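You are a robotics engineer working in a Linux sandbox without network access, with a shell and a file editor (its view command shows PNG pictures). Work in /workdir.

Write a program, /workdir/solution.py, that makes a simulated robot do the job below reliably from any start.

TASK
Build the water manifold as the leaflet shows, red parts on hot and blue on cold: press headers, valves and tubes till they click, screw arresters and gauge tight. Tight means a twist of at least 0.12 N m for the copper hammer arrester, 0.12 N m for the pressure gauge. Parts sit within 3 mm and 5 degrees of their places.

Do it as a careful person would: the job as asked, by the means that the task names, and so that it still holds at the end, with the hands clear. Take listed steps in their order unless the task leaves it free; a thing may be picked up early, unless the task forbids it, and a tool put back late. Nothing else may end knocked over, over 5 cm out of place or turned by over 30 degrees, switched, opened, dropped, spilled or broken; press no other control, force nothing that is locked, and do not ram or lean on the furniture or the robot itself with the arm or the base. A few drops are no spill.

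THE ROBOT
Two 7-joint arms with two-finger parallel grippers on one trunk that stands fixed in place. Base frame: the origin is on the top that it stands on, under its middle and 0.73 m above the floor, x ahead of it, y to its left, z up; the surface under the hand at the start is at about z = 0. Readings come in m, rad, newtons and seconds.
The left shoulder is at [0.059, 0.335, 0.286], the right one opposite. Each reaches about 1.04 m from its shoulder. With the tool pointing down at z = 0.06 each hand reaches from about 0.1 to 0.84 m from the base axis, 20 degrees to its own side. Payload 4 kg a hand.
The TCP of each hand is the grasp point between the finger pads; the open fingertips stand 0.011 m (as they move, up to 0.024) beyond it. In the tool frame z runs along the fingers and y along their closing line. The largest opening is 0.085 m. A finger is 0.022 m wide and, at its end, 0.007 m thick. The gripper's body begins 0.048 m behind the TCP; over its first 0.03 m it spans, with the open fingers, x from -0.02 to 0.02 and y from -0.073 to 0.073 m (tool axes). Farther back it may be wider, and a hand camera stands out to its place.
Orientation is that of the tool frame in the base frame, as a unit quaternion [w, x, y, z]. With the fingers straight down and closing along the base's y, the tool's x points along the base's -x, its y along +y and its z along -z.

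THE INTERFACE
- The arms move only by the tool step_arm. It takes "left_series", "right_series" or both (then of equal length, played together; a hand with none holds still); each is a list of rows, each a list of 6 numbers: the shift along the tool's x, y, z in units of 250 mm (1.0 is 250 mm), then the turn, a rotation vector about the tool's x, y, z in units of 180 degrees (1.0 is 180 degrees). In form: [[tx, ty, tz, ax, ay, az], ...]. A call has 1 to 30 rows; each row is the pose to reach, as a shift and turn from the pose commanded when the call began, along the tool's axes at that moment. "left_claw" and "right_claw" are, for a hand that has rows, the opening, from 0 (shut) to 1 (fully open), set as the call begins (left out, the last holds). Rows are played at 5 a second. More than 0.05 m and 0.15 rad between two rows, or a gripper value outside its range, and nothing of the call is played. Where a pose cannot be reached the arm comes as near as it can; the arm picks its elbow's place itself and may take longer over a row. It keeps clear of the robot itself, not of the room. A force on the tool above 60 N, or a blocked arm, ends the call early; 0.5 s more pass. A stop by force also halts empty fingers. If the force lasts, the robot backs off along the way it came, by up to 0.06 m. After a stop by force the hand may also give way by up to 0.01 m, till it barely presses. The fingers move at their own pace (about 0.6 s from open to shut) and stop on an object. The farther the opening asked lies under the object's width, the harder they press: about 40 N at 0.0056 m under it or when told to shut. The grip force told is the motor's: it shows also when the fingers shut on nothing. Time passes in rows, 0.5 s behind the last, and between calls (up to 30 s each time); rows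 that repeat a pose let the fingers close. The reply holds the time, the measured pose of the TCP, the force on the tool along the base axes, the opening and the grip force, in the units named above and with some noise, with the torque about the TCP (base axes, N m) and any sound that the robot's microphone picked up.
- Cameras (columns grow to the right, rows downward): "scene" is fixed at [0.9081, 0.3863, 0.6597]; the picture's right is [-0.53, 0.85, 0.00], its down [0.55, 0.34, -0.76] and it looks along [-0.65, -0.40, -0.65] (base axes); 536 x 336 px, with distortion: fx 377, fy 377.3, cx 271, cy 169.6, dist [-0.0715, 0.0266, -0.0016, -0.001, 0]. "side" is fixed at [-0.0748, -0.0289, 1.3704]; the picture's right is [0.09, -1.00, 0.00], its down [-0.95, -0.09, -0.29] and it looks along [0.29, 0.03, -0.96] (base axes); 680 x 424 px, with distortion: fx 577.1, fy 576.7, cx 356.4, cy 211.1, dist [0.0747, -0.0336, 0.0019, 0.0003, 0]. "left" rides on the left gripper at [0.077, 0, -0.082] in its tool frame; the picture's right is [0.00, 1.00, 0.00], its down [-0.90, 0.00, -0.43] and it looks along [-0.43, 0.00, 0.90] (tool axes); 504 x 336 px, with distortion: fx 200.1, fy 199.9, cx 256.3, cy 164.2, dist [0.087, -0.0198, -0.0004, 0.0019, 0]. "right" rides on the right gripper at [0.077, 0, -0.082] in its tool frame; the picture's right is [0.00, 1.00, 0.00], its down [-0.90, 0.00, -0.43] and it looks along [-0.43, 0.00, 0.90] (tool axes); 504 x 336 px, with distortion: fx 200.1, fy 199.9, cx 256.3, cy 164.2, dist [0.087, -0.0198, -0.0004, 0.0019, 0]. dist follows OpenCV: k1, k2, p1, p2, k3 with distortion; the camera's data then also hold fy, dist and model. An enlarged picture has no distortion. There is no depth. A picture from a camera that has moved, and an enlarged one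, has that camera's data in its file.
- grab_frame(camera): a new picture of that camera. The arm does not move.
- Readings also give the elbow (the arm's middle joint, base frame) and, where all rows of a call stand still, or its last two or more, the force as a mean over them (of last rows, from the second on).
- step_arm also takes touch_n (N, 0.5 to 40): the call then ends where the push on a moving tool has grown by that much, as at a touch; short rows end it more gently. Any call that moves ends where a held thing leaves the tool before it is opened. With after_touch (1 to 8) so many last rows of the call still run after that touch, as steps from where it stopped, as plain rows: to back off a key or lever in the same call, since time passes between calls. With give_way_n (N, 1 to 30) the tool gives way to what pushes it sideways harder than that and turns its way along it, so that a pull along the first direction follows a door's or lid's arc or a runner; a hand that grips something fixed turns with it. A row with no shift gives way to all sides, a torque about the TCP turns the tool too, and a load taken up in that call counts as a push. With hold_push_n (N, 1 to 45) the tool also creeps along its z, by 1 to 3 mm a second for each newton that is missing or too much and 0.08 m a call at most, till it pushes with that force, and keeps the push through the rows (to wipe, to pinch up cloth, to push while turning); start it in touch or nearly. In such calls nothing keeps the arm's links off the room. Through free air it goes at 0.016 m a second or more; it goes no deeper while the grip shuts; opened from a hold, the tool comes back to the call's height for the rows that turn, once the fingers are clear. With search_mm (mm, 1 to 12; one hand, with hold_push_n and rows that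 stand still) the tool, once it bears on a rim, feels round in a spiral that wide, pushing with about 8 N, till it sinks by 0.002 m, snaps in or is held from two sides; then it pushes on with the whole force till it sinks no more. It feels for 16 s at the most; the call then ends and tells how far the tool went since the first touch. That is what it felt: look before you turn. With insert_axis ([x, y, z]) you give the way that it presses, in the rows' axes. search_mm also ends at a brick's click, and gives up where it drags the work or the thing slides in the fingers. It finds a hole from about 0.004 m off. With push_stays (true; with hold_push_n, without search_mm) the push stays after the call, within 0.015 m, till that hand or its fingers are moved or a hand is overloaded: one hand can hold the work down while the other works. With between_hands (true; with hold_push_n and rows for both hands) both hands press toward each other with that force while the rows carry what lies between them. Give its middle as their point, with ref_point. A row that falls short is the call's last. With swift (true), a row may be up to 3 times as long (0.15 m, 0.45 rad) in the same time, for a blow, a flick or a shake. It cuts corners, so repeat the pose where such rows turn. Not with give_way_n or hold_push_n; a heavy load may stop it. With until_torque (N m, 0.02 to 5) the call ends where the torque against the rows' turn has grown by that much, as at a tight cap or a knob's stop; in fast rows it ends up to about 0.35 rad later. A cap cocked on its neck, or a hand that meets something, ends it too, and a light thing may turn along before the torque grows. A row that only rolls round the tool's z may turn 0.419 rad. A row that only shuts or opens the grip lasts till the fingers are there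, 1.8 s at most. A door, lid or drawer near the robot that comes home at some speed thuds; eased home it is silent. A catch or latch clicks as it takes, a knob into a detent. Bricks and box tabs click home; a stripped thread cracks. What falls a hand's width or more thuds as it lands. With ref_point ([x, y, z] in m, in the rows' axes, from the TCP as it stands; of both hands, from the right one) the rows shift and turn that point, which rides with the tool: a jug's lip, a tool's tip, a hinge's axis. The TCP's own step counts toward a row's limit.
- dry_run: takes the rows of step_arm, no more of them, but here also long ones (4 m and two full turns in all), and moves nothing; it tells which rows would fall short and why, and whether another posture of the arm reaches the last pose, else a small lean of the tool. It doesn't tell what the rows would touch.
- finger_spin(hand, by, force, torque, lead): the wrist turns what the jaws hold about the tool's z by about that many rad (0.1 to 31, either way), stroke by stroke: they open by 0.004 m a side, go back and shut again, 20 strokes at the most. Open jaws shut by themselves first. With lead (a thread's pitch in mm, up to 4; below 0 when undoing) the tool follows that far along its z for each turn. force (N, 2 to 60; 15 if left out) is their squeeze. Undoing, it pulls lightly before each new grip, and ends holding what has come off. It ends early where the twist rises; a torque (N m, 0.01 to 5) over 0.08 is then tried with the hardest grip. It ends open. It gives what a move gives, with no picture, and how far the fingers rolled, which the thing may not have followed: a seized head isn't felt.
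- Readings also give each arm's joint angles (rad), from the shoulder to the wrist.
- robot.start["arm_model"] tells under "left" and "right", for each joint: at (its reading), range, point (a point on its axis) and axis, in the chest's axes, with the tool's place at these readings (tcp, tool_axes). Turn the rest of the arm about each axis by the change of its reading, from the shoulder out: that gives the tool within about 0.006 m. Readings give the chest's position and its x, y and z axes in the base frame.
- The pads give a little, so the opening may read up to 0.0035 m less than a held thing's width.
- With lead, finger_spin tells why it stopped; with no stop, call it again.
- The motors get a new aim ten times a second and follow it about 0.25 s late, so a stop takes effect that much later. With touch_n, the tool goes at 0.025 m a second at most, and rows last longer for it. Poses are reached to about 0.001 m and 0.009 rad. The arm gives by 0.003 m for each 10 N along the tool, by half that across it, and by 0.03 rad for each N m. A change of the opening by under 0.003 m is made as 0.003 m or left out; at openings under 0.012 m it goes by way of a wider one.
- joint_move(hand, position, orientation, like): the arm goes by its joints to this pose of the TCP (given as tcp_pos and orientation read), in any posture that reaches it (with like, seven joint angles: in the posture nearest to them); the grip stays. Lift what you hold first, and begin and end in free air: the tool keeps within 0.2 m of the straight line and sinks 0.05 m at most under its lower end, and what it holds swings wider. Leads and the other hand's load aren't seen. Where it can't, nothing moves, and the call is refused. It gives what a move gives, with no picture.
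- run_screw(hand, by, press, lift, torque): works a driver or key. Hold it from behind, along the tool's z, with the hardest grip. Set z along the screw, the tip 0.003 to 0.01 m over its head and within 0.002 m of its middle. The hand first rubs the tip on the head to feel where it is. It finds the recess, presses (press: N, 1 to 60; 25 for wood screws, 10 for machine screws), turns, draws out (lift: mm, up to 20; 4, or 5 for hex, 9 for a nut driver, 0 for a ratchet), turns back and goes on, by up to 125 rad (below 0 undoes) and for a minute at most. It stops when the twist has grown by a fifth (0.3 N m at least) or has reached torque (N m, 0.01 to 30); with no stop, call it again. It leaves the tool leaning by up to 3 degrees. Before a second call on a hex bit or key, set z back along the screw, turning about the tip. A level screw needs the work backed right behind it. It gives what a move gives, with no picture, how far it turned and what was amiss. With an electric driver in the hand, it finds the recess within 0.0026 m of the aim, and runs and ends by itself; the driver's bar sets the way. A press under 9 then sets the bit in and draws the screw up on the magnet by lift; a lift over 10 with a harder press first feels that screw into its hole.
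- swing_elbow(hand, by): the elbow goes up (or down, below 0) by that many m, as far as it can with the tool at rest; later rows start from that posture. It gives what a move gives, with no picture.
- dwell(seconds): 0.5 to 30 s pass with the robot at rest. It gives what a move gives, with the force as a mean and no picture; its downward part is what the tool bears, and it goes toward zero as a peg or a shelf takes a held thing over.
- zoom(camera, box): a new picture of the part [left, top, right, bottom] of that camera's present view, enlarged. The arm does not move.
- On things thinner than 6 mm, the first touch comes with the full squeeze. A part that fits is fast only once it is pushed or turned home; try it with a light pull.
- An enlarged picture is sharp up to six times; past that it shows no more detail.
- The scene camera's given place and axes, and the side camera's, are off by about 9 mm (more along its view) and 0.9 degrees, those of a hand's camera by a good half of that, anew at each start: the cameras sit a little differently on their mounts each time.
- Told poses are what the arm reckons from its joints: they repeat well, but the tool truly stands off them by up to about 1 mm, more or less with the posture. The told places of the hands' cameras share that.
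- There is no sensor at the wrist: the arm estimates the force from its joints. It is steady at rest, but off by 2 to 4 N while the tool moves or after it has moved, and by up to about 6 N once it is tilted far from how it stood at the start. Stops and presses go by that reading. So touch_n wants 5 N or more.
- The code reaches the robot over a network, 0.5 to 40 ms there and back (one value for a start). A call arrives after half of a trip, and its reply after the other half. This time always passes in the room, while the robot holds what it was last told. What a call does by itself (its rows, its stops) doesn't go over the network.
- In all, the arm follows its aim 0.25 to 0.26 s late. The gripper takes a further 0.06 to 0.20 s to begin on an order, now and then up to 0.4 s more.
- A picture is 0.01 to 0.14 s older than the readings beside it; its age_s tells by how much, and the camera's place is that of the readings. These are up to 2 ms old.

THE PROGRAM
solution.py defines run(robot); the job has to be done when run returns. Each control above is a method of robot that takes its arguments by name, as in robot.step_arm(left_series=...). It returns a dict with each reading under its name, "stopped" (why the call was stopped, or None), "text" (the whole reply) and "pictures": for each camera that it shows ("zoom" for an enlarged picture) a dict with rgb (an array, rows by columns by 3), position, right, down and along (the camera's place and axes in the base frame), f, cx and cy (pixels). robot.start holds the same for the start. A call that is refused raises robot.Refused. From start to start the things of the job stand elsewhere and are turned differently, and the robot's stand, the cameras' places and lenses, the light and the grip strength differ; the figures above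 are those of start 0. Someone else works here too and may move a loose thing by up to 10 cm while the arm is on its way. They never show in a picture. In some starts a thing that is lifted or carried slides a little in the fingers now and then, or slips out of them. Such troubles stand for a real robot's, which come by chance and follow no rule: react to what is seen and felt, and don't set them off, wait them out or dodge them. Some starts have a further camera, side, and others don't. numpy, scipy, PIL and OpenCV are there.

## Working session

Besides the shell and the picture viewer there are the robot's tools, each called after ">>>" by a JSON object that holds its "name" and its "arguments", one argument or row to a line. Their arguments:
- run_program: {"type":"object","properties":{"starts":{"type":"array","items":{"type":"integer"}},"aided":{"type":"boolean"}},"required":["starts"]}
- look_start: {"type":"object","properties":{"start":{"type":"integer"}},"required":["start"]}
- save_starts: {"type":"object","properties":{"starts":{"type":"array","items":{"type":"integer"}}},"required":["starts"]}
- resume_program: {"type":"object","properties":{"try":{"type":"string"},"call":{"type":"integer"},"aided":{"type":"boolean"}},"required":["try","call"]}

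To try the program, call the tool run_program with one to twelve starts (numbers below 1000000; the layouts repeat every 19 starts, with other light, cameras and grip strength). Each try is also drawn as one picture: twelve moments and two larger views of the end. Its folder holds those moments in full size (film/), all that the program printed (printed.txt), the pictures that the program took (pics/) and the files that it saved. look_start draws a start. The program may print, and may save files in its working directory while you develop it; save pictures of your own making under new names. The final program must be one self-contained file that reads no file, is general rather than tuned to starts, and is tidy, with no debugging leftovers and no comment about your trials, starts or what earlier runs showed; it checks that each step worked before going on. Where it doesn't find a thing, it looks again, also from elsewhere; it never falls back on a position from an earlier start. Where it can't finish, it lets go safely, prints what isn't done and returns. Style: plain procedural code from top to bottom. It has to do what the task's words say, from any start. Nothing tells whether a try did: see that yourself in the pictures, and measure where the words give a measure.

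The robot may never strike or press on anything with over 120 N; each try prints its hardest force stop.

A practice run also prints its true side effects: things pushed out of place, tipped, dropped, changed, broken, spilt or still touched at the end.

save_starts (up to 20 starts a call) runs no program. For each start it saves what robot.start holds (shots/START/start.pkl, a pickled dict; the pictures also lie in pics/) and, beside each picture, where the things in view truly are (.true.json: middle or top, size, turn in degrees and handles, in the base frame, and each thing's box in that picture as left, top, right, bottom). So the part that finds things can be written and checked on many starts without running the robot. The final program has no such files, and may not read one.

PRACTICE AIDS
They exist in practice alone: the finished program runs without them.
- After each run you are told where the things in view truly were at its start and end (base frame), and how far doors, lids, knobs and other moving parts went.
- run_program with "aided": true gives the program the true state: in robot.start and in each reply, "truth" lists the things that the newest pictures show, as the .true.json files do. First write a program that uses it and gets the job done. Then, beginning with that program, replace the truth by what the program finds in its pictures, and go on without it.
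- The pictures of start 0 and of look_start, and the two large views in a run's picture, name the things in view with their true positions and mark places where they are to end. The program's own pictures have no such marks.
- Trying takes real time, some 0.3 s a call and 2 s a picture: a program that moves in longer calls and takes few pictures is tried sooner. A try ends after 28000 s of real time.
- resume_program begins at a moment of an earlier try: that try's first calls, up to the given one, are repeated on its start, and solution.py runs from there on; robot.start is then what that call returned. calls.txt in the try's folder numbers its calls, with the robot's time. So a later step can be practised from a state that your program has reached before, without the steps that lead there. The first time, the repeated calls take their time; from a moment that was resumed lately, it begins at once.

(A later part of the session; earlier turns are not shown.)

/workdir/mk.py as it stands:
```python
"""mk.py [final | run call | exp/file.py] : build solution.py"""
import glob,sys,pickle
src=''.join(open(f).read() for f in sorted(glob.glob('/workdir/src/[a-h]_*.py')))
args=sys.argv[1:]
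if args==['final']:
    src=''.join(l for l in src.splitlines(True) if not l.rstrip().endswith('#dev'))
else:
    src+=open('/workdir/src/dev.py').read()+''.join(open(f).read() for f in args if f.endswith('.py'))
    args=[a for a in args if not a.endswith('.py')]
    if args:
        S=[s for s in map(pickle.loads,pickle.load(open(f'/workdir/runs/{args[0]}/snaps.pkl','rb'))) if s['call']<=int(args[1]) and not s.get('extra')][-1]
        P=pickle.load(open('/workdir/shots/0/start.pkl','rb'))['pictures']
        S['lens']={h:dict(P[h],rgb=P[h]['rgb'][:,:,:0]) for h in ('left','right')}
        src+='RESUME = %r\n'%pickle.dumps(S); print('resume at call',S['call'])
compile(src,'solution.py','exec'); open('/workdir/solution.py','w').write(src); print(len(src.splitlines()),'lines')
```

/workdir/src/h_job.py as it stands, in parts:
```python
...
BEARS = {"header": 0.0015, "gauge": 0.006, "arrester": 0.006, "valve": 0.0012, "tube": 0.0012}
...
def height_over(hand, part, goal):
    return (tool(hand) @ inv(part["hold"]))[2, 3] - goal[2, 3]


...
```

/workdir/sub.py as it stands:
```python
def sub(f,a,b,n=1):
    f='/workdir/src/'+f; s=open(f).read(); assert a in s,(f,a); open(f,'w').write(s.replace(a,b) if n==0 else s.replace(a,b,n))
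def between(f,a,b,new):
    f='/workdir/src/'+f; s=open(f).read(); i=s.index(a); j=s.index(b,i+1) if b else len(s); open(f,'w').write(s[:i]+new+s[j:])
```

View /workdir/tmp/o.png

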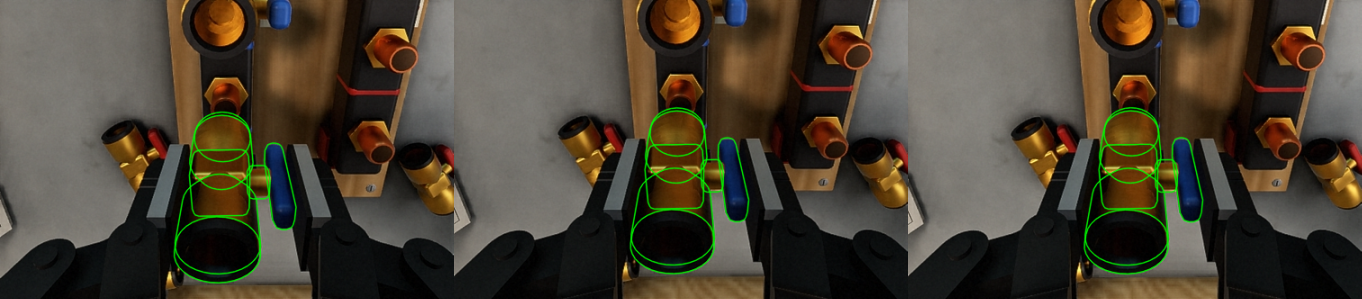

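```bash
cd /workdir && grep -H " hold \[" runs/02[3569]_*/log.txt | awk '{s=$0; gsub(/.*\] \(/,"",s); split(s,a," "); if (a[3]>0.8||a[3]<-0.8||a[1]>0.5||a[1]<-0.5) print}' | sed 's/runs.//; s/.log.txt//' | cut -c1-150 | head -40; grep -h " hold \[" runs/02[3569]_*/log.txt | wc -l;  grep -H "searched" runs/02[3569]_*/log.txt -B1 | cut -c6-140 | head -30
```

```text
023_start10: 117  227.6 hold [0.21 0.66 0.57] (0.0 0.0 2.7 | 0.0 -0.0 0.0) E[-1.3 0.7 2.7 y-168 t2 z[83, 134]]
023_start16: 101  202.2 hold [0.45 0.75 0.59] (-0.0 -0.0 1.6 | -0.0 0.0 -0.0) E[1.9 0.6 1.7 y-2 t1 z[83, 133]]
023_start16: 135  351.5 hold [0.71 0.75 0.5 ] (0.0 -0.0 -1.1 | -0.0 -0.0 0.0) E[0.9 0.2 -1.4 y30 t0 z[84, 184]]
023_start16: 247  772.7 hold [0.49 0.64 0.65] (-1.0 1.6 -0.0 | -0.0 0.7 -1.3) E[1.1 -1.0 -1.0 y-90 t1 z[91, 152]]
023_start16: 283  839.8 hold [0.7  0.72 0.65] (-0.0 -0.0 -1.3 | -0.0 -0.0 0.0) E[-0.1 -0.4 -1.8 y-89 t0 z[91, 151]]
023_start16: 387 1059.7 hold [0.51 0.64 0.64] (0.0 -0.0 -4.0 | -0.0 0.0 -0.0) E[-0.4 1.4 -4.8 y-90 t2 z[91, 152]]
023_start5: 159  370.4 hold [0.5  0.73 0.64] (-0.0 -0.0 1.3 | -0.0 -0.0 -0.0) E[0.0 -0.3 1.7 y-106 t0 z[84, 132]]
023_start5: 192  518.3 hold [0.29 0.75 0.6 ] (0.0 -0.0 -3.5 | -0.0 0.0 -0.0) E[0.6 0.6 -0.0 y-178 t0 z[80, 180]]
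023_start5: 285  887.2 hold [0.5  0.71 0.66] (0.0 -0.0 2.4 | 0.0 0.0 0.0) E[-0.4 1.2 -0.6 y-90 t1 z[93, 154]]
023_start5: 404 1153.1 hold [0.41 0.42 0.52] (-0.7 -4.1 2.6 | -0.7 0.9 -0.1) E[-0.2 0.4 -0.6 y-90 t1 z[94, 154]]
023_start7:  77  168.9 hold [0.74 0.74 0.58] (0.0 -0.0 1.4 | 0.0 0.0 -0.0) E[0.1 -0.4 1.3 y-90 t0 z[56, 108]]
023_start8:  94  179.2 hold [0.59 0.82 0.68] (-0.0 -0.0 1.1 | -0.0 0.0 0.0) E[-1.0 0.1 0.6 y-167 t0 z[84, 132]]
025_start5010: 104  260.3 hold [0.72 0.8  0.63] (-0.0 0.0 -3.7 | 0.0 0.0 -0.0) E[0.2 0.1 1.2 y-90 t0 z[52, 103]]
025_start5010: 122  291.2 hold [0.59 0.84 0.68] (0.0 -0.0 1.4 | 0.0 0.0 0.0) E[0.3 -1.0 1.2 y44 t0 z[84, 132]]
025_start5010: 249  877.7 hold [0.39 0.43 0.33] (-0.0 0.0 9.4 | 0.0 -0.0 -0.0) E[-0.3 -5.0 5.2 y-90 t2 z[94, 155]]
025_start5010: 257  894.7 hold [0.48 0.37 0.54] (-0.7 -4.0 -5.2 | -0.7 0.8 1.5) E[0.2 0.6 0.1 y-90 t2 z[85, 147]]
025_start5011: 104  210.9 hold [0.24 0.74 0.66] (-0.0 -0.0 -6.3 | 0.0 -0.0 0.0) E[-1.1 0.9 0.7 y73 t0 z[77, 125]]
025_start5013: 167  443.5 hold [0.49 0.68 0.42] (-0.0 -0.0 -2.7 | 0.0 0.0 0.0) E[-0.2 0.3 -1.1 y28 t1 z[82, 182]]
025_start5014:  55  124.4 hold [0.48 0.74 0.59] (-0.0 0.0 -6.1 | 0.0 -0.0 -0.0) E[0.3 -0.5 0.3 y-90 t0 z[49, 100]]
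025_start5014:  92  184.7 hold [0.69 0.81 0.69] (-0.0 -0.0 1.0 | 0.0 -0.0 -0.0) E[0.1 0.7 0.9 y52 t0 z[84, 132]]
025_start5014: 357 1033.6 hold [0.48 0.65 0.58] (-0.0 -0.0 3.5 | 0.0 -0.0 0.0) E[0.0 -2.3 2.4 y-90 t1 z[91, 152]]
025_start5018: 100  192.8 hold [0.49 0.82 0.57] (-0.0 -0.0 1.5 | 0.0 0.0 0.0) E[-0.3 0.0 1.7 y-136 t0 z[84, 132]]
025_start5019: 104  217.1 hold [0.71 0.78 0.57] (-0.0 -0.0 0.9 | -0.0 0.0 0.0) E[-0.1 -0.6 0.8 y-59 t0 z[84, 132]]
025_start5022:  97  202.8 hold [0.5  0.81 0.59] (-0.0 0.0 1.5 | -0.0 0.0 -0.0) E[1.0 0.4 1.2 y-165 t0 z[84, 132]]
026_start5017: 114  225.8 hold [0.54 0.75 0.54] (-0.0 0.0 1.1 | -0.0 0.0 -0.0) E[-0.0 0.1 1.2 y-43 t0 z[84, 132]]
026_start5023:  96  189.3 hold [0.51 0.83 0.53] (0.0 -0.0 1.5 | -0.0 0.0 0.0) E[0.3 -0.3 1.4 y-114 t0 z[84, 132]]
026_start5024: 100  187.5 hold [0.61 0.83 0.68] (-0.0 0.0 1.1 | -0.0 0.0 0.0) E[-1.1 0.0 1.3 y-171 t0 z[84, 133]]
026_start5028: 266  825.4 hold [0.65 0.65 0.55] (-0.0 0.0 -1.3 | 0.0 0.0 0.0) E[0.2 -0.2 -0.8 y-90 t0 z[90, 150]]
026_start5028: 402 1096.4 hold [0.69 0.78 0.54] (-0.0 0.0 -1.4 | 0.0 0.0 0.0) E[-0.7 -0.3 -1.4 y-90 t0 z[91, 151]]
026_start5050: 490 1400.8 hold [0.51 0.51 0.61] (-0.8 2.7 1.3 | 0.1 0.9 1.0) E[-0.5 -0.6 -0.1 y-90 t1 z[92, 153]]
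026_start5053: 107  267.9 hold [0.54 0.82 0.68] (-0.0 0.0 1.4 | -0.0 -0.0 -0.0) E[-0.3 0.2 1.3 y-133 t0 z[84, 132]]
029_start5027:  56  131.1 hold [0.66 0.67 0.49] (-0.0 0.0 1.3 | -0.0 0.0 -0.0) 
029_start5032: 104  211.1 hold [0.59 0.77 0.57] (-0.0 -0.0 1.2 | 0.0 -0.0 0.0) 
029_start5032: 289  877.1 hold [0.5  0.66 0.58] (-0.0 0.0 3.7 | -0.0 0.0 -0.0) 
029_start5033:  96  194.3 hold [0.58 0.82 0.55] (-0.0 0.0 1.1 | 0.0 0.0 0.0) 
029_start5033: 189  555.9 hold [0.62 0.76 0.38] (-0.0 -0.0 -1.6 | 0.0 0.0 -0.0) 
029_start5035: 102  208.7 hold [0.46 0.81 0.68] (0.0 -0.0 1.9 | -0.0 0.0 0.0) 
029_start5067: 145  326.5 hold [0.59 0.79 0.67] (-0.0 0.0 1.1 | 0.0 0.0 0.0) 
029_start5072: 116  281.1 hold [0.55 0.7  0.57] (-0.0 -0.0 1.2 | 0.0 -0.0 -0.0) 
029_start5088: 150  335.2 hold [0.49 0.8  0.57] (0.0 -0.0 1.6 | -0.0 -0.0 -0.0) 
751
023_start10/log.txt- 121  247.9 pressed 12 snap (326.8 -82.5 107.5 | 148.9 -0.6 -180.0) [-3.8 14.6 11.3]
023_start10/log.txt: 122  248.7 searched (-2.2 -0.0 7.9 | -1.3 0.8 0.1)

023_start16/log.txt- 391 1068.1 pressed 12 snap (235.3 155.8 97.8 | -90.0 -0.2 -179.8) [-0.7  0.3  4.4]
023_start16/log.txt: 392 1068.8 searched (0.5 -1.6 -3.0 | -0.1 0.2 0.2)

023_start17/log.txt- 191  607.2 pressed 12 snap (240.9 -55.5 161.1 | 90.3 0.2 179.4) [ 2.7 -2.3  7.5]
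023_start17/log.txt: 192  607.9 searched (0.3 0.5 10.3 | -0.1 -0.0 -0.4)

023_start17/log.txt- 199  625.8 pressed 12 snap (241.9 -54.8 154.9 | 89.8 -0.1 -179.9) [-0.4  1.5  1.2]
023_start17/log.txt: 200  626.5 searched (1.6 0.5 4.1 | -0.1 -0.0 0.1)

023_start3/log.txt- 221  732.0 pressed 12 snap (320.0 78.3 98.0 | -90.7 -0.7 -177.6) [0.1 1.3 2. ]
023_start3/log.txt: 222  732.7 searched (0.2 1.0 1.4 | -0.6 2.4 0.7)

023_start8/log.txt- 352 1002.6 pressed 12 snap (235.5 -0.9 98.6 | -90.0 0.4 -179.9) [0.3 2.4 2.5]
023_start8/log.txt: 353 1003.3 searched (0.6 2.4 1.3 | 0.1 0.1 -0.4)

025_start5010/log.txt- 253  887.1 pressed 12 snap (320.5 223.1 94.3 | -90.2 -0.5 -178.9) [-2.6 -0.8  3.1]
025_start5010/log.txt: 254  887.8 searched (0.2 4.6 7.0 | -0.0 1.2 0.6)

025_start5014/log.txt- 361 1054.5 pressed 12 snap (320.4 133.4 97.3 | -88.4 3.6 -179.2) [ 1.8 12.7 10. ]
025_start5014/log.txt: 362 1055.2 searched (0.3 1.4 4.3 | 1.6 0.7 -3.6)

025_start5014/log.txt- 369 1069.1 pressed 12 snap (320.1 135.4 97.6 | -89.7 0.3 -179.5) [0.2 2.7 2.1]
025_start5014/log.txt: 370 1069.8 searched (1.0 2.2 4.2 | 0.1 0.5 -0.3)

025_start5014/log.txt- 377 1085.4 pressed 12 snap (321.4 134.6 97.3 | -89.8 1.1 179.3) [ 0.7  1.8 -0.4]
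025_start5014/log.txt: 378 1086.1 searched (0.6 1.9 3.8 | 0.1 -0.7 -1.1)
```

```bash
cd /workdir; ls; wc -l src/*.py; grep -n "BEARS" src/*.py
```

```text
ba.py
errs.py
exp
geo.py
mk.py
mock.py
old
pics
runs
sheet.py
shots
show.py
solution.py
src
start0
sub.py
t1.py
t10.py
t11.py
t12.py
t13.py
t14.py
t15.py
t16.py
t17.py
t18.py
t19.py
t2.py
t20.py
t21.py
t22.py
t3.py
t4.py
t5.py
t6.py
t7.py
t8.py
t9.py
tile.py
tmp
truths.py
vis.py
    63 src/a_base.py
   181 src/b_shapes.py
    66 src/c_kin.py
   220 src/d_motion.py
    58 src/dev.py
   268 src/e_vision.py
   295 src/f_find.py
   278 src/g_plan.py
   510 src/h_job.py
  1939 total
src/h_job.py:7:BEARS = {"header": 0.0015, "gauge": 0.006, "arrester": 0.006, "valve": 0.0012, "tube": 0.0012}
src/h_job.py:278:        lower(hand, shift(z=BEARS[kind]) @ aimed @ part["hold"], beyond=0.008)
src/h_job.py:280:        if height_over(hand, part, goal) > BEARS[kind] + 0.0025:
src/h_job.py:284:        if height_over(hand, part, goal) < BEARS[kind] + 0.0025:
src/h_job.py:382:            part["homes"].append(shift(z=BEARS[part["kind"]]) @ move_["goal"])
```

```bash
cd /workdir; cat src/h_job.py
```

```text
# ---------------------------------------------------------------- handling the parts

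# Heights (m) of a part's foot over its place: where it meets the rim of what takes it, and where it bears before going home.
RIM = {"header": 0.0163, "gauge": 0.01, "arrester": 0.01, "valve": 0.017, "tube": 0.017}
BEARS = {"header": 0.0015, "gauge": 0.006, "arrester": 0.006, "valve": 0.0012, "tube": 0.0012}


def lower(hand, pose, beyond=0.0):
    """Go down gently to a pose, or a little beyond, till something is touched. Returns how high above the pose the tool ended."""
    height = np.inf
    while True:
        stopped = move(hand, shift(z=-beyond) @ pose, touch_n=8)["stopped"]
        before, height = height, tool(hand)[2, 3] - pose[2, 3]
        if not stopped or height < 0.002 or height > before - 0.0015:
            return height


def headroom(pose, width, part):
    """How far a hand at this pose has to rise to have its fingers well above the part."""
    return corners(part)[:, 2].max() + 0.02 - apply(pose, gripper_balls(width)[:FINGER_POINTS, :3])[:, 2].min()


def lift_clear(hand, part):
    for _ in range(2):
        height = headroom(tool(hand), float(reading(hand, "gripper_width")), part)
        if height > 0.004:
            rise(hand, height, stride=0.012)


def centre_on_hub(gauge, picture):
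    """The rim of the dial glints, so an upright gauge is placed by the black hub of its needle. Returns how dark that is."""
    offsets = grid((-0.007, -0.007), (0.007, 0.007), 0.0002)
    rings = (gauge["pose"][:3, 3] + 0.0485 * Z + offsets)[:, None] + 0.0014 * yaws(12)[:, :3, 0]
    brightness = picture["rgb"][..., 0][pixel_index(picture, rings)].mean(1)
    gauge["pose"] = shift(*offsets[brightness.argmin()]) @ gauge["pose"]
    return 1 - brightness.min() / (np.median(brightness) + 1)


def handle_edges(valve, picture, poses):
    """For a valve at each of the poses, how clearly the outline of its handle shows in the picture."""
    edges = [outline_strength(picture, dict(pose=pose, shape=SHAPES[valve["name"] + " handle"])) for pose in poses]
    return np.array([strength.sum() / (len(strength) + 15) for strength in edges])


def face_handle(valve, picture):
    """The body of a standing valve looks alike from all sides, so it is turned to where its handle shows or may be hidden."""
    fit([valve], [picture], ON_TABLE, reaches=(6, 4, 2.5, 1.5))
    poses = valve["pose"] @ yaws(120)
    colour = likeness(valve["name"] + " handle", poses, [picture])
    valve["pose"] = poses[(np.where(colour > 0, colour, 0.35) + handle_edges(valve, picture, poses)).argmax()]


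def measure(hand, part):
    """Correct a resting part's pose from a close picture. Returns whether it was there."""
    picture, before = take_of(hand, corners(part)), part["pose"]
    note_known([picture], others(part))
    if part["kind"] == "valve" and (upright(part) or upside_down(part)):
        face_handle(part, picture)
    if part["kind"] == "gauge" and upright(part):
        share = centre_on_hub(part, picture)
    else:
        share = fit([part], [picture], ANYHOW / 4 if perched(part) else ON_TABLE, reaches=(6, 4, 2.5, 1.5, 1))[0]
    score = likeness(part["name"], part["pose"][None], [picture])[0]
    log("measure", part["name"], share, score, pp(inv(before) @ part["pose"]), error(part))  #dev
    least_share, least_score = (0.35, 0.22) if part.pop("just_found", False) else (0.58, 0.3)
    if share < least_share or score < least_score:
        part["pose"] = before
    return part["pose"] is not before


def recognise(part, pictures, spots, least):
    """The best sighting of a lost part: back in the hole or on the seat where it last was, on the table, or lying anyhow."""
    name, bare = part["name"], spots[clearance(as_balls(spots[:, None] + 0.012 * Z), others(None)) > 0]
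    found = detect(name, 1, pictures, bare, least)
    found += rate(name, [polish(name, home, pictures, [], ON_TABLE) for home in part.get("homes", [])], pictures, ON_TABLE)
    if max([item["rating"] for item in found] + [0]) < 0.5:
        found += detect(name, 1, pictures, spots, least, ANYHOW)
    log("sightings", [(round(item["rating"], 2), perched(item), error(item)) for item in found])  #dev
    return max([item for item in found if item["rating"] > least], key=lambda item: item["rating"] * (1 - 0.15 * perched(item)), default=None)


def find_again(part):
    """Look for a part that isn't where it was: round its last place first, then all over the table, and closer where in doubt."""
    part["lost"] = True
    point, pictures, spots = middle(part) * [1, 1, 0], [], apply(state["board"]["pose"], grid(*TABLE))
    rounds = [(functools.partial(look_at, point + 0.05 * yaws(3)[:, :3, 0], 0.3), 0.16, 0.36),
              (functools.partial(look_at, point - 0.13 * yaws(5)[:, :3, 0], 0.3), 0.3, 0.33)]
    rounds += [(functools.partial(look_round, distance, places), 2, min(least, 0.32)) for distance, places, least in SURVEY_VIEWS]
    for look, radius, least in rounds:
        pictures += look()
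        found = pictures and recognise(part, pictures, spots[norm(spots - point, axis=1) < radius], 0.2)
        if found and found["rating"] < 0.5:
            closer = look_at([middle(found)] * 3, 0.24) or pictures
            found = recognise(part, closer, spots[norm((spots - middle(found))[:, :2], axis=1) < 0.07], least)
        if found:
            break
    else:
        raise Trouble(f"the {part['name']} was not found again")
    # Which end is which does not show, so a part is taken to have turned as little as it could.
    before, moved = part["pose"], (middle(found) - middle(part)) * [1, 1, 0]
    poses = [found["pose"] @ flip for flip in (np.eye(4), END_OVER_END.get(part["kind"])) if flip is not None]
    pose = max(poses, key=lambda p: p[2, 1] * before[2, 1] + p[:3, 2] @ (0.5 * before[:3, 2] + 0.2 * moved / (norm(moved) + MM)))
    doubtful = part.get("doubtful") or norm(pose - before) > 0.1
    part.update(pose=pose, perched=perched(found), lost=False, doubtful=doubtful, just_found=True)
    log("found again", part["name"], perched(part), pp(pose), error(part))  #dev


def ready_fingers(hand, width):
    """Set the empty fingers for the next move; where there is no room for that, the arm folds away first."""
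    gaps = [clearance(place_balls(tool(hand)[None], gripper_balls(opening)), others(None) + [BERTH])[0]
            for opening in np.linspace(reading(hand, "gripper_width"), width, 4)]
    if min(gaps) < min(gaps[0] - 0.001, 0.005):
        log("no room to open", np.array(gaps) * 1000)  #dev
        park(hand)
    open_to(hand, width)


def approach(hand, part, move_):
    """Bring the fingers over the part, look, and lower them. Returns the grasp, or None if the move has to be planned anew."""
    planned, width = part["pose"], move_.get("width", 0)
    park(other_hand(hand))
    ready_fingers(hand, move_.get("opening", 0))
    lift = shift(z=headroom(move_["grasp"], width + 0.014, part))
    travel(hand, lift @ move_["grasp"], then=move_["grasp"])
    if not measure(hand, part):
        part["lost"] = True
        return None
    if part["kind"] in ROUND and abs(planned[2, 2]) > 0.98:
        part["pose"] = shift(*(part["pose"] - planned)[:3, 3]) @ planned
    grasp = part["pose"] @ inv(planned) @ move_["grasp"]
    if norm(rotvec(inv(grasp) @ move_["grasp"])) > 0.3 or not np.isfinite(pose_costs(hand, grasp[None], width, others(part))[0][0]):
        return None
    move(hand, lift @ grasp)
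    if lower(hand, grasp) > 0.003:
        raise Trouble(f"the fingers did not get down beside the {part['name']}")
    return grasp


def grip(hand, part, grasp, move_):
    """Shut the fingers on the part and lift it."""
    width = open_to(hand, 0)
    log("grip", part["name"], width * 1000, error(part))  #dev
    if abs(width - move_["width"]) > 0.004:
        open_to(hand, max(width + 0.007, move_["opening"]))
        raise Trouble(f"the grip on the {part['name']} failed")
    off = (inv(grasp) @ tool(hand))[:3, 3]
    part.update(hold=move_["hold"] @ shift(off[0], 0, off[2]), width=width, homes=[part["pose"]] * int(upright(part) or upside_down(part)), perched=False)
    rise(hand, 0.035, stride=0.012)
    check_grip(hand, part)


def holds(hand, part):
    return "hold" in part and reading(hand, "gripper_width") > 0.003


def check_grip(hand, part):
    part["pose"] = tool(hand) @ inv(part["hold"])
    if abs(reading(hand, "gripper_width") - part["width"]) > 0.006:
        raise Trouble(f"the {part['name']} slipped in the fingers")


def check_hold(hand, part, picture):
    """See whether the part still sits in the fingers as it was taken, has slid down in them or has turned."""
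    expected, views = tool(hand) @ inv(part["hold"]), []
    for slide, sideways, tilt, doubt in ((0.01, 0.01, 0.01, 0), (6, 0.01, 0.01, 0.1), (5, 3, 6, 0.25)):
        part["pose"] = expected
        share = fit([part], [picture], np.r_[np.array([sideways, sideways, slide]) * MM, np.full(3, tilt * DEG)], reaches=(7, 4, 2.5, 1.5, 1))[0]
        views.append((share - doubt, part["pose"]))
    part["pose"] = max(views, key=lambda view_: view_[0])[1]
    log("hold", np.round([v[0] for v in views], 2), pp(inv(expected) @ part["pose"]), error(part))  #dev
    if norm(rotvec(inv(expected) @ part["pose"])) > 3 * DEG:
        raise Trouble(f"the {part['name']} sits askew in the fingers")
    part["hold"] = inv(part["pose"]) @ tool(hand)


def check_handle(valve, picture):
    """The handle of a valve that is held by it has to lie flat on the pad; its outline tells."""
    angles = np.arange(-48, 49, 2)
    scores = handle_edges(valve, picture, [valve["pose"] @ turn(Z * angle * DEG) for angle in angles])
    log("handle", angles[scores.argmax()], scores.max(), scores[np.abs(angles) <= 4].max())  #dev
    if scores.max() > scores[np.abs(angles) <= 4].max() + 0.08:
        raise Trouble(f"the {valve['name']} sits turned in the fingers")


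def let_go(hand, part, opening):
    """Open the fingers and lift them clear of the part."""
    part["pose"] = tool(hand) @ inv(part.pop("hold"))
    open_to(hand, opening)
    lift_clear(hand, part)


def set_down(hand, part, goal, opening, slack=0.0):
    """Put the held part on the table. The slack is how much further it may stand out of the fingers than is known."""
    travel(hand, shift(z=0.025 + slack) @ goal @ part["hold"], part, then=goal @ part["hold"])
    check_grip(hand, part)
    height = lower(hand, goal @ part["hold"], beyond=0.008)
    log("set down", part["name"], height * 1000)  #dev
    check_grip(hand, part)
    if height > 0.014 + slack:
        state["things"].append(thing("unknown", shift(*goal[:2, 3])))
        rise(hand, 0.03)
        raise Trouble(f"the spot for the {part['name']} was not free")
    let_go(hand, part, opening)
    part["pose"] = goal
    part.setdefault("stays", []).append((middle(part) * [1, 1, 0], goal[2, 2]))


def put_away(hand, part, rest, width):
    """Set a held part down on a free spot, upright if its hold allows, else as it rested before."""
    for pose in (np.eye(4), rest):
        goals, costs = free_places(part, pose, part["pose"])
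        place_costs, _, openings = pose_costs(hand, goals @ part["hold"], width, others(part))
        if (pose @ part["hold"])[2, 2] < -0.3 and np.isfinite(costs + place_costs).any():
            best = (costs + place_costs).argmin()
            return set_down(hand, part, goals[best], openings[best], slack=0.035)
    raise Trouble(f"there is no free spot for the {part['name']}")


def push_aside(hand, part, grasp, move_):
    way = move_["way"] / norm(move_["way"])
    line = np.array([shift(*way * k * MM) @ grasp for k in range(40)])
    slack = (clearance(place_balls(line, gripper_balls(0)), [part]) < 0).argmax() * MM
    move(hand, shift(*move_["way"] + slack * way) @ grasp, stride=0.005, touch_n=15)
    move(hand, shift(*-0.004 * way) @ aim(hand))
    lift_clear(hand, part)
    part["pose"] = move_["goal"]
    part["lost"] = perched(part) or not measure(hand, part)


def height_over(hand, part, goal):
    return (tool(hand) @ inv(part["hold"]))[2, 3] - goal[2, 3]


def press(hand, force, **options):
    """Push straight down with that force, then ease off."""
    step(hand, np.eye(4), rests=6, hold_push_n=force, insert_axis=(-tool(hand)[2, :3]).tolist(), **options)
    log("pressed", force, state["readings"].get("heard"), pp(tool(hand)), reading(hand, "contact_force"))  #dev
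    rise(hand, max(reading(hand, "contact_force")[2] - 4, 0) / 2500)


def line_up(hand, part, goal, seat):
    """See a held tube's foot and the socket close under it in one picture. Returns the goal that brings the two together."""
    picture = take_of(hand, goal[:3, 3] + [0, 0, 0.019] + 0.017 * np.r_[np.eye(3), -np.eye(3)])
    part["pose"] = tool(hand) @ inv(part["hold"])
    before = part["pose"], seat["pose"]
    shares = fit([part, seat], [picture], np.array([2, 2, 0.02, 0.3, 0.3, 0.3]) * MM, reaches=(3, 2, 1.2, 0.8))
    offset = ((seat["pose"] - before[1]) - (part["pose"] - before[0]))[:3, 3] * [1, 1, 0]
    log("line up", np.round(shares, 2), (part["pose"] - before[0])[:2, 3] * 1000, (seat["pose"] - before[1])[:2, 3] * 1000)  #dev
    part["pose"], seat["pose"] = before
    return shift(*offset) @ goal if min(shares) > 0.4 else goal


def insert(hand, part, goal, seat):
    """Bring the held part over its seat, line it up by sight and lower it in. Returns its goal as seen from there."""
    kind = part["kind"]
    for _ in range(3):
        travel(hand, shift(z=RIM[kind] + 0.022) @ goal @ part["hold"], part, then=goal @ part["hold"])
        check_grip(hand, part)
        picture = take_of(hand, np.r_[corners(part), goal[:3, 3] + 0.04 * np.r_[np.eye(3), -np.eye(3)]])
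        check_hold(hand, part, picture)
        if kind == "valve" and part["width"] > 0.03:
            check_handle(part, picture)
        known = seat["pose"]
        share = fit([seat], [picture], np.array([1.5, 1.5, 0.02, 0.3, 0.3, 2]) * MM, reaches=(3, 2, 1.2, 1))[0]
        log("seat", seat["name"], share, pp(inv(known) @ seat["pose"]), error(seat))  #dev
        if share < 0.3:
            seat["pose"] = known
        goal = seat["pose"] @ inv(known) @ goal
        over, aimed = shift(z=RIM[kind] + 0.007) @ goal @ part["hold"], goal
        if not np.isfinite(postures(hand, over)[1]).any():
            raise Trouble(f"the {hand} hand does not reach the place of the {part['name']}")
        move(hand, over)
        if kind == "tube":
            aimed = line_up(hand, part, goal, seat)
            move(hand, shift(z=RIM[kind] + 0.005) @ aimed @ part["hold"])
        lower(hand, shift(z=BEARS[kind]) @ aimed @ part["hold"], beyond=0.008)
        log("touch", part["name"], pp(inv(goal) @ tool(hand) @ inv(part["hold"])))  #dev
        if height_over(hand, part, goal) > BEARS[kind] + 0.0025:
            press(hand, 12, search_mm=4)
            log("searched", pp(inv(goal) @ tool(hand) @ inv(part["hold"])))  #dev
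        check_grip(hand, part)
        if height_over(hand, part, goal) < BEARS[kind] + 0.0025:
            return goal
        rise(hand, 0.025, stride=0.01)
    raise Trouble(f"the {part['name']} would not go onto its seat")


def screw_tight(hand):
    """Turn the held part till the twist is well over what is asked. Returns whether it came to that."""
    for _ in range(4):
        state["aim"].pop(hand, None)
        reply = call("finger_spin", hand=hand, by=25, force=15, torque=0.3, lead=2)
        log("spin", reply["stopped"], reply.get("fingers rolled"), pp(tool(hand)))  #dev
        if reply["stopped"]:
            break
    return "torque asked" in str(reply["stopped"])


def press_with_fingertips(hand, part):
    """Press a part home from above with the shut fingers of the hand that can stand most upright there."""
    top = part["shape"]["corners"][:, 2].max() - 0.021 * (part["name"] == "red header")
    poses = np.array([pinch(part["pose"] @ shift(z=top) @ heading @ turn(Y * lean * DEG), 0, 0) for heading in yaws(12) for lean in (0, 4, 8, 16)])
    costs = {one: pose_costs(one, poses, 0, others(part))[0] + 25 * norm(poses[:, :2, 2], axis=1)
             + (1 - poses[:, :3, 0] @ tool(hand)[:3, 0] if one == hand else 3) for one in HANDS}
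    hand = state["hand"] = min(HANDS, key=lambda one: costs[one].min())
    pose, clicks = poses[costs[hand].argmin()], state["clicks"]
    log("fingertip costs", [round(c.min(), 1) for c in costs.values()], pp(pose), error(part))  #dev
    park(other_hand(hand))
    ready_fingers(hand, 0)
    travel(hand, shift(z=0.02) @ pose, then=pose)
    height = lower(hand, pose, beyond=0.005)
    log("fingertips", height * 1000)  #dev
    for force in (38, 45):
        if state["clicks"] == clicks and abs(height) < 0.005:
            press(hand, force)
    lift_clear(hand, part)


def straighten(hand, part, move_):
    """Turn a valve that sits loose on its stub till its handle points as it should; once it has clicked it is locked."""
    goal = part["pose"]
    for last in (False, False, False, True):
        angle = rotvec(goal @ inv(part["pose"]))[2] if measure(hand, part) else 0
        if abs(angle) < 2.5 * DEG:
            break
        if last:
            raise Trouble(f"the handle of the {part['name']} would not stand straight")
        grasp = part["pose"] @ move_["hold"]
        move(hand, shift(z=headroom(grasp, move_["release"], part)) @ grasp)
        if lower(hand, grasp) < 0.003:
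            open_to(hand, 0)
            change = twist(shift(*part["pose"][:3, 3]), [0, 0, 0, 0, 0, angle])
            move(hand, change @ aim(hand))
            log("straighten", angle / DEG, state["readings"]["stopped"], reading(hand, "moment"))  #dev
            part["pose"] = change @ part["pose"]
            open_to(hand, move_["release"])
        lift_clear(hand, part)
    part["pose"] = goal


def fasten(hand, part, move_, seat):
    """Put the held part on its seat and press or screw it home."""
    clicks = state["clicks"]
    goal = insert(hand, part, move_["goal"], seat)
    may_be_turned = part["kind"] == "valve" and move_["width"] < 0.03
    if part["kind"] in SCREWED:
        part["loose"] = not screw_tight(hand)
    elif state["clicks"] == clicks and not may_be_turned:
        press(hand, 30)
    let_go(hand, part, move_["release"])
    part["pose"] = goal
    if part["kind"] not in SCREWED:
        if state["clicks"] == clicks and part["kind"] == "valve":
            straighten(hand, part, move_)
        if state["clicks"] == clicks:
            press_with_fingertips(hand, part)
        part["loose"] = state["clicks"] == clicks
    if part["loose"] and part["kind"] in END_OVER_END:
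        # It only clicks the right way up, and its two ends look alike.
        part["pose"] = goal @ END_OVER_END[part["kind"]] if part.get("doubtful") else goal
        part["doubtful"] = not part.get("doubtful")
    log("fastened", part["name"], not part["loose"], error(part))  #dev


def carry_out(part, move_, seat):
    """Make one planned move with a part. If it goes wrong, leave the hand empty and clear."""
    log("move", part["name"], move_["aim"], move_["hand"], move_["cost"], pp(move_["grasp"]), "->", pp(move_["goal"]))  #dev
    hand = state["hand"] = move_["hand"]
    hold, rest = inv(part["pose"]) @ move_["grasp"], as_it_rests(part)
    try:
        grasp = approach(hand, part, move_)
        if grasp is None:
            return
        if move_["aim"] == "push":
            return push_aside(hand, part, grasp, move_)
        grip(hand, part, grasp, move_)
        if move_["aim"] == "table":
            set_down(hand, part, move_["goal"], move_["release"])
        else:
            part["homes"].append(shift(z=BEARS[part["kind"]]) @ move_["goal"])
            fasten(hand, part, move_, seat)
    except Trouble as trouble:
        print("Trying again:", trouble)
        log("TROUBLE", trouble)  #dev
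        if "hold" not in part or holds(hand, part):
            part.setdefault("tried", []).append((hand, hold))
        recover(hand, part, rest)


def recover(hand, part, rest):
    """After a move that went wrong: put the part down if it is still held, and note whether it has to be looked for.
    The closing fingers may have caught a slipping part again, in a hold that is not known."""
    taken = part.get("width")
    for last in (False, False, True):
        if "hold" in part:
            call("dwell", seconds=0.5)
            part.update(pose=tool(hand) @ inv(part["hold"]), width=float(reading(hand, "gripper_width")))
            part["lost"] = last or abs(part["width"] - taken) > 0.003
        if holds(hand, part) and not last:
            try:
                put_away(hand, part, rest, max(taken, part["width"]))
            except Trouble as trouble:
                print("Trying again:", trouble)
                log("TROUBLE", trouble)  #dev
        elif holds(hand, part):
            lower(hand, shift(z=-corners(part)[:, 2].min()) @ tool(hand), beyond=0.005)
            let_go(hand, part, max(taken, part["width"]) + 0.01)
        else:
            part.pop("hold", None)
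    lift_clear(hand, part)


def mount(name, seat, place):
    """Mount one part of this name at a place given in its seat's frame. Returns the part."""
    for _ in range(25):
        snap()  #dev
        for part in state["things"]:
            if part.get("lost"):
                find_again(part)
        target = seat["pose"] @ place
        parts = [item for item in state["things"] if item.get("loose") and item["name"] == name]
        for part in sorted(parts, key=lambda item: norm(middle(item) - target[:3, 3]) - abs(item["pose"][2, 2])):
            move_ = plan_move(part, target)
            if np.isfinite(move_["cost"]):
                break
        else:
            raise Trouble(f"no {name} can be taken")
        carry_out(part, move_, seat)
        if not part["loose"]:
            return part
    raise Trouble(f"the {name} could not be mounted")


def make_room(steps):
    """Fetch out the parts that the growing manifold would shut in."""
    planned = {"board": state["board"]}
    for label, name, seat, place in steps:
        planned[label] = thing(name, planned[seat]["pose"] @ place)
    fixed = [item for item in state["things"] if not item.get("loose") or item["kind"] == "tube"]
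    for part in [item for item in state["things"] if item.get("loose") and item["kind"] in ("valve", "arrester")] * 3:
        ahead = list(itertools.takewhile(lambda item: item["kind"] != "tube", planned.values()))
        target = [item for item in ahead if item["name"] == part["name"]][-1]
        if not upright(part) and ease(part, fixed + ahead[:[item is target for item in ahead].index(True)]) > 8:
            move_ = plan_move(part, target["pose"])
            if np.isfinite(move_["cost"]):
                carry_out(part, move_, None)
            if part.get("lost"):
                find_again(part)


# ---------------------------------------------------------------- the job

def leaflet_steps():
    """In order: what each step is called, its part, what that sits on, and its place there (valve handles to the front)."""
    def on_port(label, name, colour, index):
        return label, name, f"{colour} header", shift(0, PORTS[colour][index] * MM, 0.034) @ turn(Z * np.pi)

    rows = [(colour, k) for colour in ("blue", "red") for k in (1, 2, 3)]
    return ([(f"{colour} header", f"{colour} header", "board", shift(ROW_X[colour] * MM, 0, 0.018)) for colour in ("blue", "red")]
            + [on_port("gauge", "gauge", "blue", 0), on_port("cold arrester", "arrester", "blue", 1), on_port("hot arrester", "arrester", "red", 0)]
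            + [on_port(f"{colour} valve {k}", f"{colour} valve", colour, k - 4) for colour, k in rows]
            + [(f"{colour} tube {k}", f"{colour} tube", f"{colour} valve {k}", shift(z=0.042)) for colour, k in rows])


def build(done):
    if done: return resume_build(done)  #dev
    survey()
    make_room(leaflet_steps())
    done["board"] = state["board"]
    for label, name, seat, place in leaflet_steps():
        done[label] = mount(name, done[seat], place)


def withdraw():
    """Put down what is still held and fold both arms away."""
    jobs = [functools.partial(recover, state["hand"], part, as_it_rests(part)) for part in state["things"] if "hold" in part]
    for job in jobs + [functools.partial(park, hand) for hand in HANDS]:
        try:
            job()
        except (Trouble, state["robot"].Refused) as trouble:
            print("While withdrawing:", trouble)


def camera_mount(hand):
    """Where a hand camera is told to sit in its tool's frame."""
    lens = state["robot"].start["pictures"][hand]
    eye = shift(*lens["position"])
    eye[:3, :3] = Rotation.from_matrix(np.c_[lens["right"], lens["down"], lens["along"]]).as_matrix()
    return inv(tool(hand)) @ eye


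def run(robot):
    state.clear()
    state.update(robot=robot, readings=dict(robot.start), aim={}, clicks=0, things=[thing("stand", np.eye(4))])
    done = {}
    state["done"] = done  #dev
    restore(0)  #dev
    state["mount"] = {hand: camera_mount(hand) for hand in HANDS}
    restore(1)  #dev
    try:
        build(done)
    except (Trouble, robot.Refused) as trouble:
        print("Stopped:", trouble)
    finally: dump()  #dev
    withdraw()
    missing = [label for label, *_ in leaflet_steps() if label not in done]
    print("Not done: " + ", ".join(missing) if missing else "The manifold is built.")
    dump()  #dev
```

```bash
cd /workdir; cat > tmp/ed.py <<'EOF'
from sub import *
f='src/h_job.py'
sub(f,'''"valve": 0.0012, "tube": 0.0012}
''','''"valve": 0.0012, "tube": 0.0012}
GONE_IN = 0.0085  # a foot lower than this is past the rim
''')
sub(f,"if height_over(hand, part, goal) > BEARS[kind] + 0.0025:","if height_over(hand, part, goal) > GONE_IN:")
sub(f,"if height_over(hand, part, goal) < BEARS[kind] + 0.0025:","if height_over(hand, part, goal) < GONE_IN:")
EOF
PYTHONPATH=. python tmp/ed.py; grep -n "GONE_IN" src/h_job.py; python mk.py final; cp solution.py old/final_c.py; python -c "import ast;ast.parse(open('solution.py').read());print('ok')"; wc solution.py; grep -n "#dev\|log(" solution.py | head; diff old/final_b.py solution.py
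```

```text
1840 lines
ok
 1840 12460 96974 solution.py
680:    fits = np.log((match + 0.3 * doubt) / (seen + doubt) + 0.03)
153c153,154
<     SHAPES[tint + " valve"] = valve_shape(tint)
---
>     SHAPES[tint + " valve"] = valve = valve_shape(tint)
>     SHAPES[tint + " valve handle"] = shape(*[dict(piece, colour=None, sharp=False) for piece in valve["solids"][:-1]], valve["solids"][-1])
1088c1089
<     "valve": [((0, 0, 44), 25.4, (0, 180), 5), ((6.25, 0, 32), 37.9, (90, 270), 0)],
---
>     "valve": [((6.25, 0, 32), 37.9, (90, 270), 0), ((0, 0, 44), 25.4, (180,), 5)],
1397a1399,1404
> def handle_edges(valve, picture, poses):
>     """For a valve at each of the poses, how clearly the outline of its handle shows in the picture."""
>     edges = [outline_strength(picture, dict(pose=pose, shape=SHAPES[valve["name"] + " handle"])) for pose in poses]
>     return np.array([strength.sum() / (len(strength) + 15) for strength in edges])
> 
> 
1399,1402c1406,1410
<     """The body of a standing valve looks alike from all sides, so it is turned to where the colour of its handle shows."""
<     fit([valve], [picture], ON_TABLE, reaches=(6, 4, 2.5))
<     poses = valve["pose"] @ yaws(90)
<     valve["pose"] = poses[likeness(valve["name"], poses, [picture]).argmax()]
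---
>     """The body of a standing valve looks alike from all sides, so it is turned to where its handle shows or may be hidden."""
>     fit([valve], [picture], ON_TABLE, reaches=(6, 4, 2.5, 1.5))
>     poses = valve["pose"] @ yaws(120)
>     colour = likeness(valve["name"] + " handle", poses, [picture])
>     valve["pose"] = poses[(np.where(colour > 0, colour, 0.35) + handle_edges(valve, picture, poses)).argmax()]
1524d1531
<     model = dict(solids=[dict(piece, sharp=piece["colour"] in PORTS) for piece in valve["shape"]["solids"]])
1526,1527c1533
<     edges = [outline_strength(picture, dict(pose=valve["pose"] @ turn(Z * angle * DEG), shape=model)) for angle in angles]
<     scores = np.array([strength.sum() / (len(strength) + 15) for strength in edges])
---
>     scores = handle_edges(valve, picture, [valve["pose"] @ turn(Z * angle * DEG) for angle in angles])
1660c1666
<     for _ in range(3):
---
>     for last in (False, False, False, True):
1662c1668
<         if abs(angle) < 2 * DEG:
---
>         if abs(angle) < 2.5 * DEG:
1663a1670,1671
>         if last:
>             raise Trouble(f"the handle of the {part['name']} would not stand straight")Traceback (most recent call last):
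  File "/workdir/tmp/ed.py", line 3, in <module>
    sub(f,'''"valve": 0.0012, "tube": 0.0012}
    ~~~^^^^^^^^^^^^^^^^^^^^^^^^^^^^^^^^^^^^^^
    ''','''"valve": 0.0012, "tube": 0.0012}
    ^^^^^^^^^^^^^^^^^^^^^^^^^^^^^^^^^^^^^^^
    GONE_IN = 0.0085  # a foot lower than this is past the rim
    ^^^^^^^^^^^^^^^^^^^^^^^^^^^^^^^^^^^^^^^^^^^^^^^^^^^^^^^^^^
    ''')
    ^^^^
  File "/workdir/sub.py", line 2, in sub
    f='/workdir/src/'+f; s=open(f).read(); assert a in s,(f,a); open(f,'w').write(s.replace(a,b) if n==0 else s.replace(a,b,n))
                           ~~~~^^^
FileNotFoundError: [Errno 2] No such file or directory: '/workdir/src/src/h_job.py'
```

```bash
cd /workdir; sed -i "s#f='src/h_job.py'#f='h_job.py'#" tmp/ed.py; PYTHONPATH=. python tmp/ed.py; grep -n "GONE_IN" src/h_job.py; python mk.py final; cp solution.py old/final_c.py; python -c "import ast;ast.parse(open('solution.py').read());print('ok')"; grep -n "GONE_IN" solution.py; python -m pyflakes solution.py 2>&1 | head
```

```text
8:GONE_IN = 0.0085  # a foot lower than this is past the rim
281:        if height_over(hand, part, goal) > GONE_IN:
285:        if height_over(hand, part, goal) < GONE_IN:
1841 lines
ok
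1366:GONE_IN = 0.0085  # a foot lower than this is past the rim
1627:        if height_over(hand, part, goal) > GONE_IN:
1630:        if height_over(hand, part, goal) < GONE_IN:
python3.13: No module named pyflakes
```

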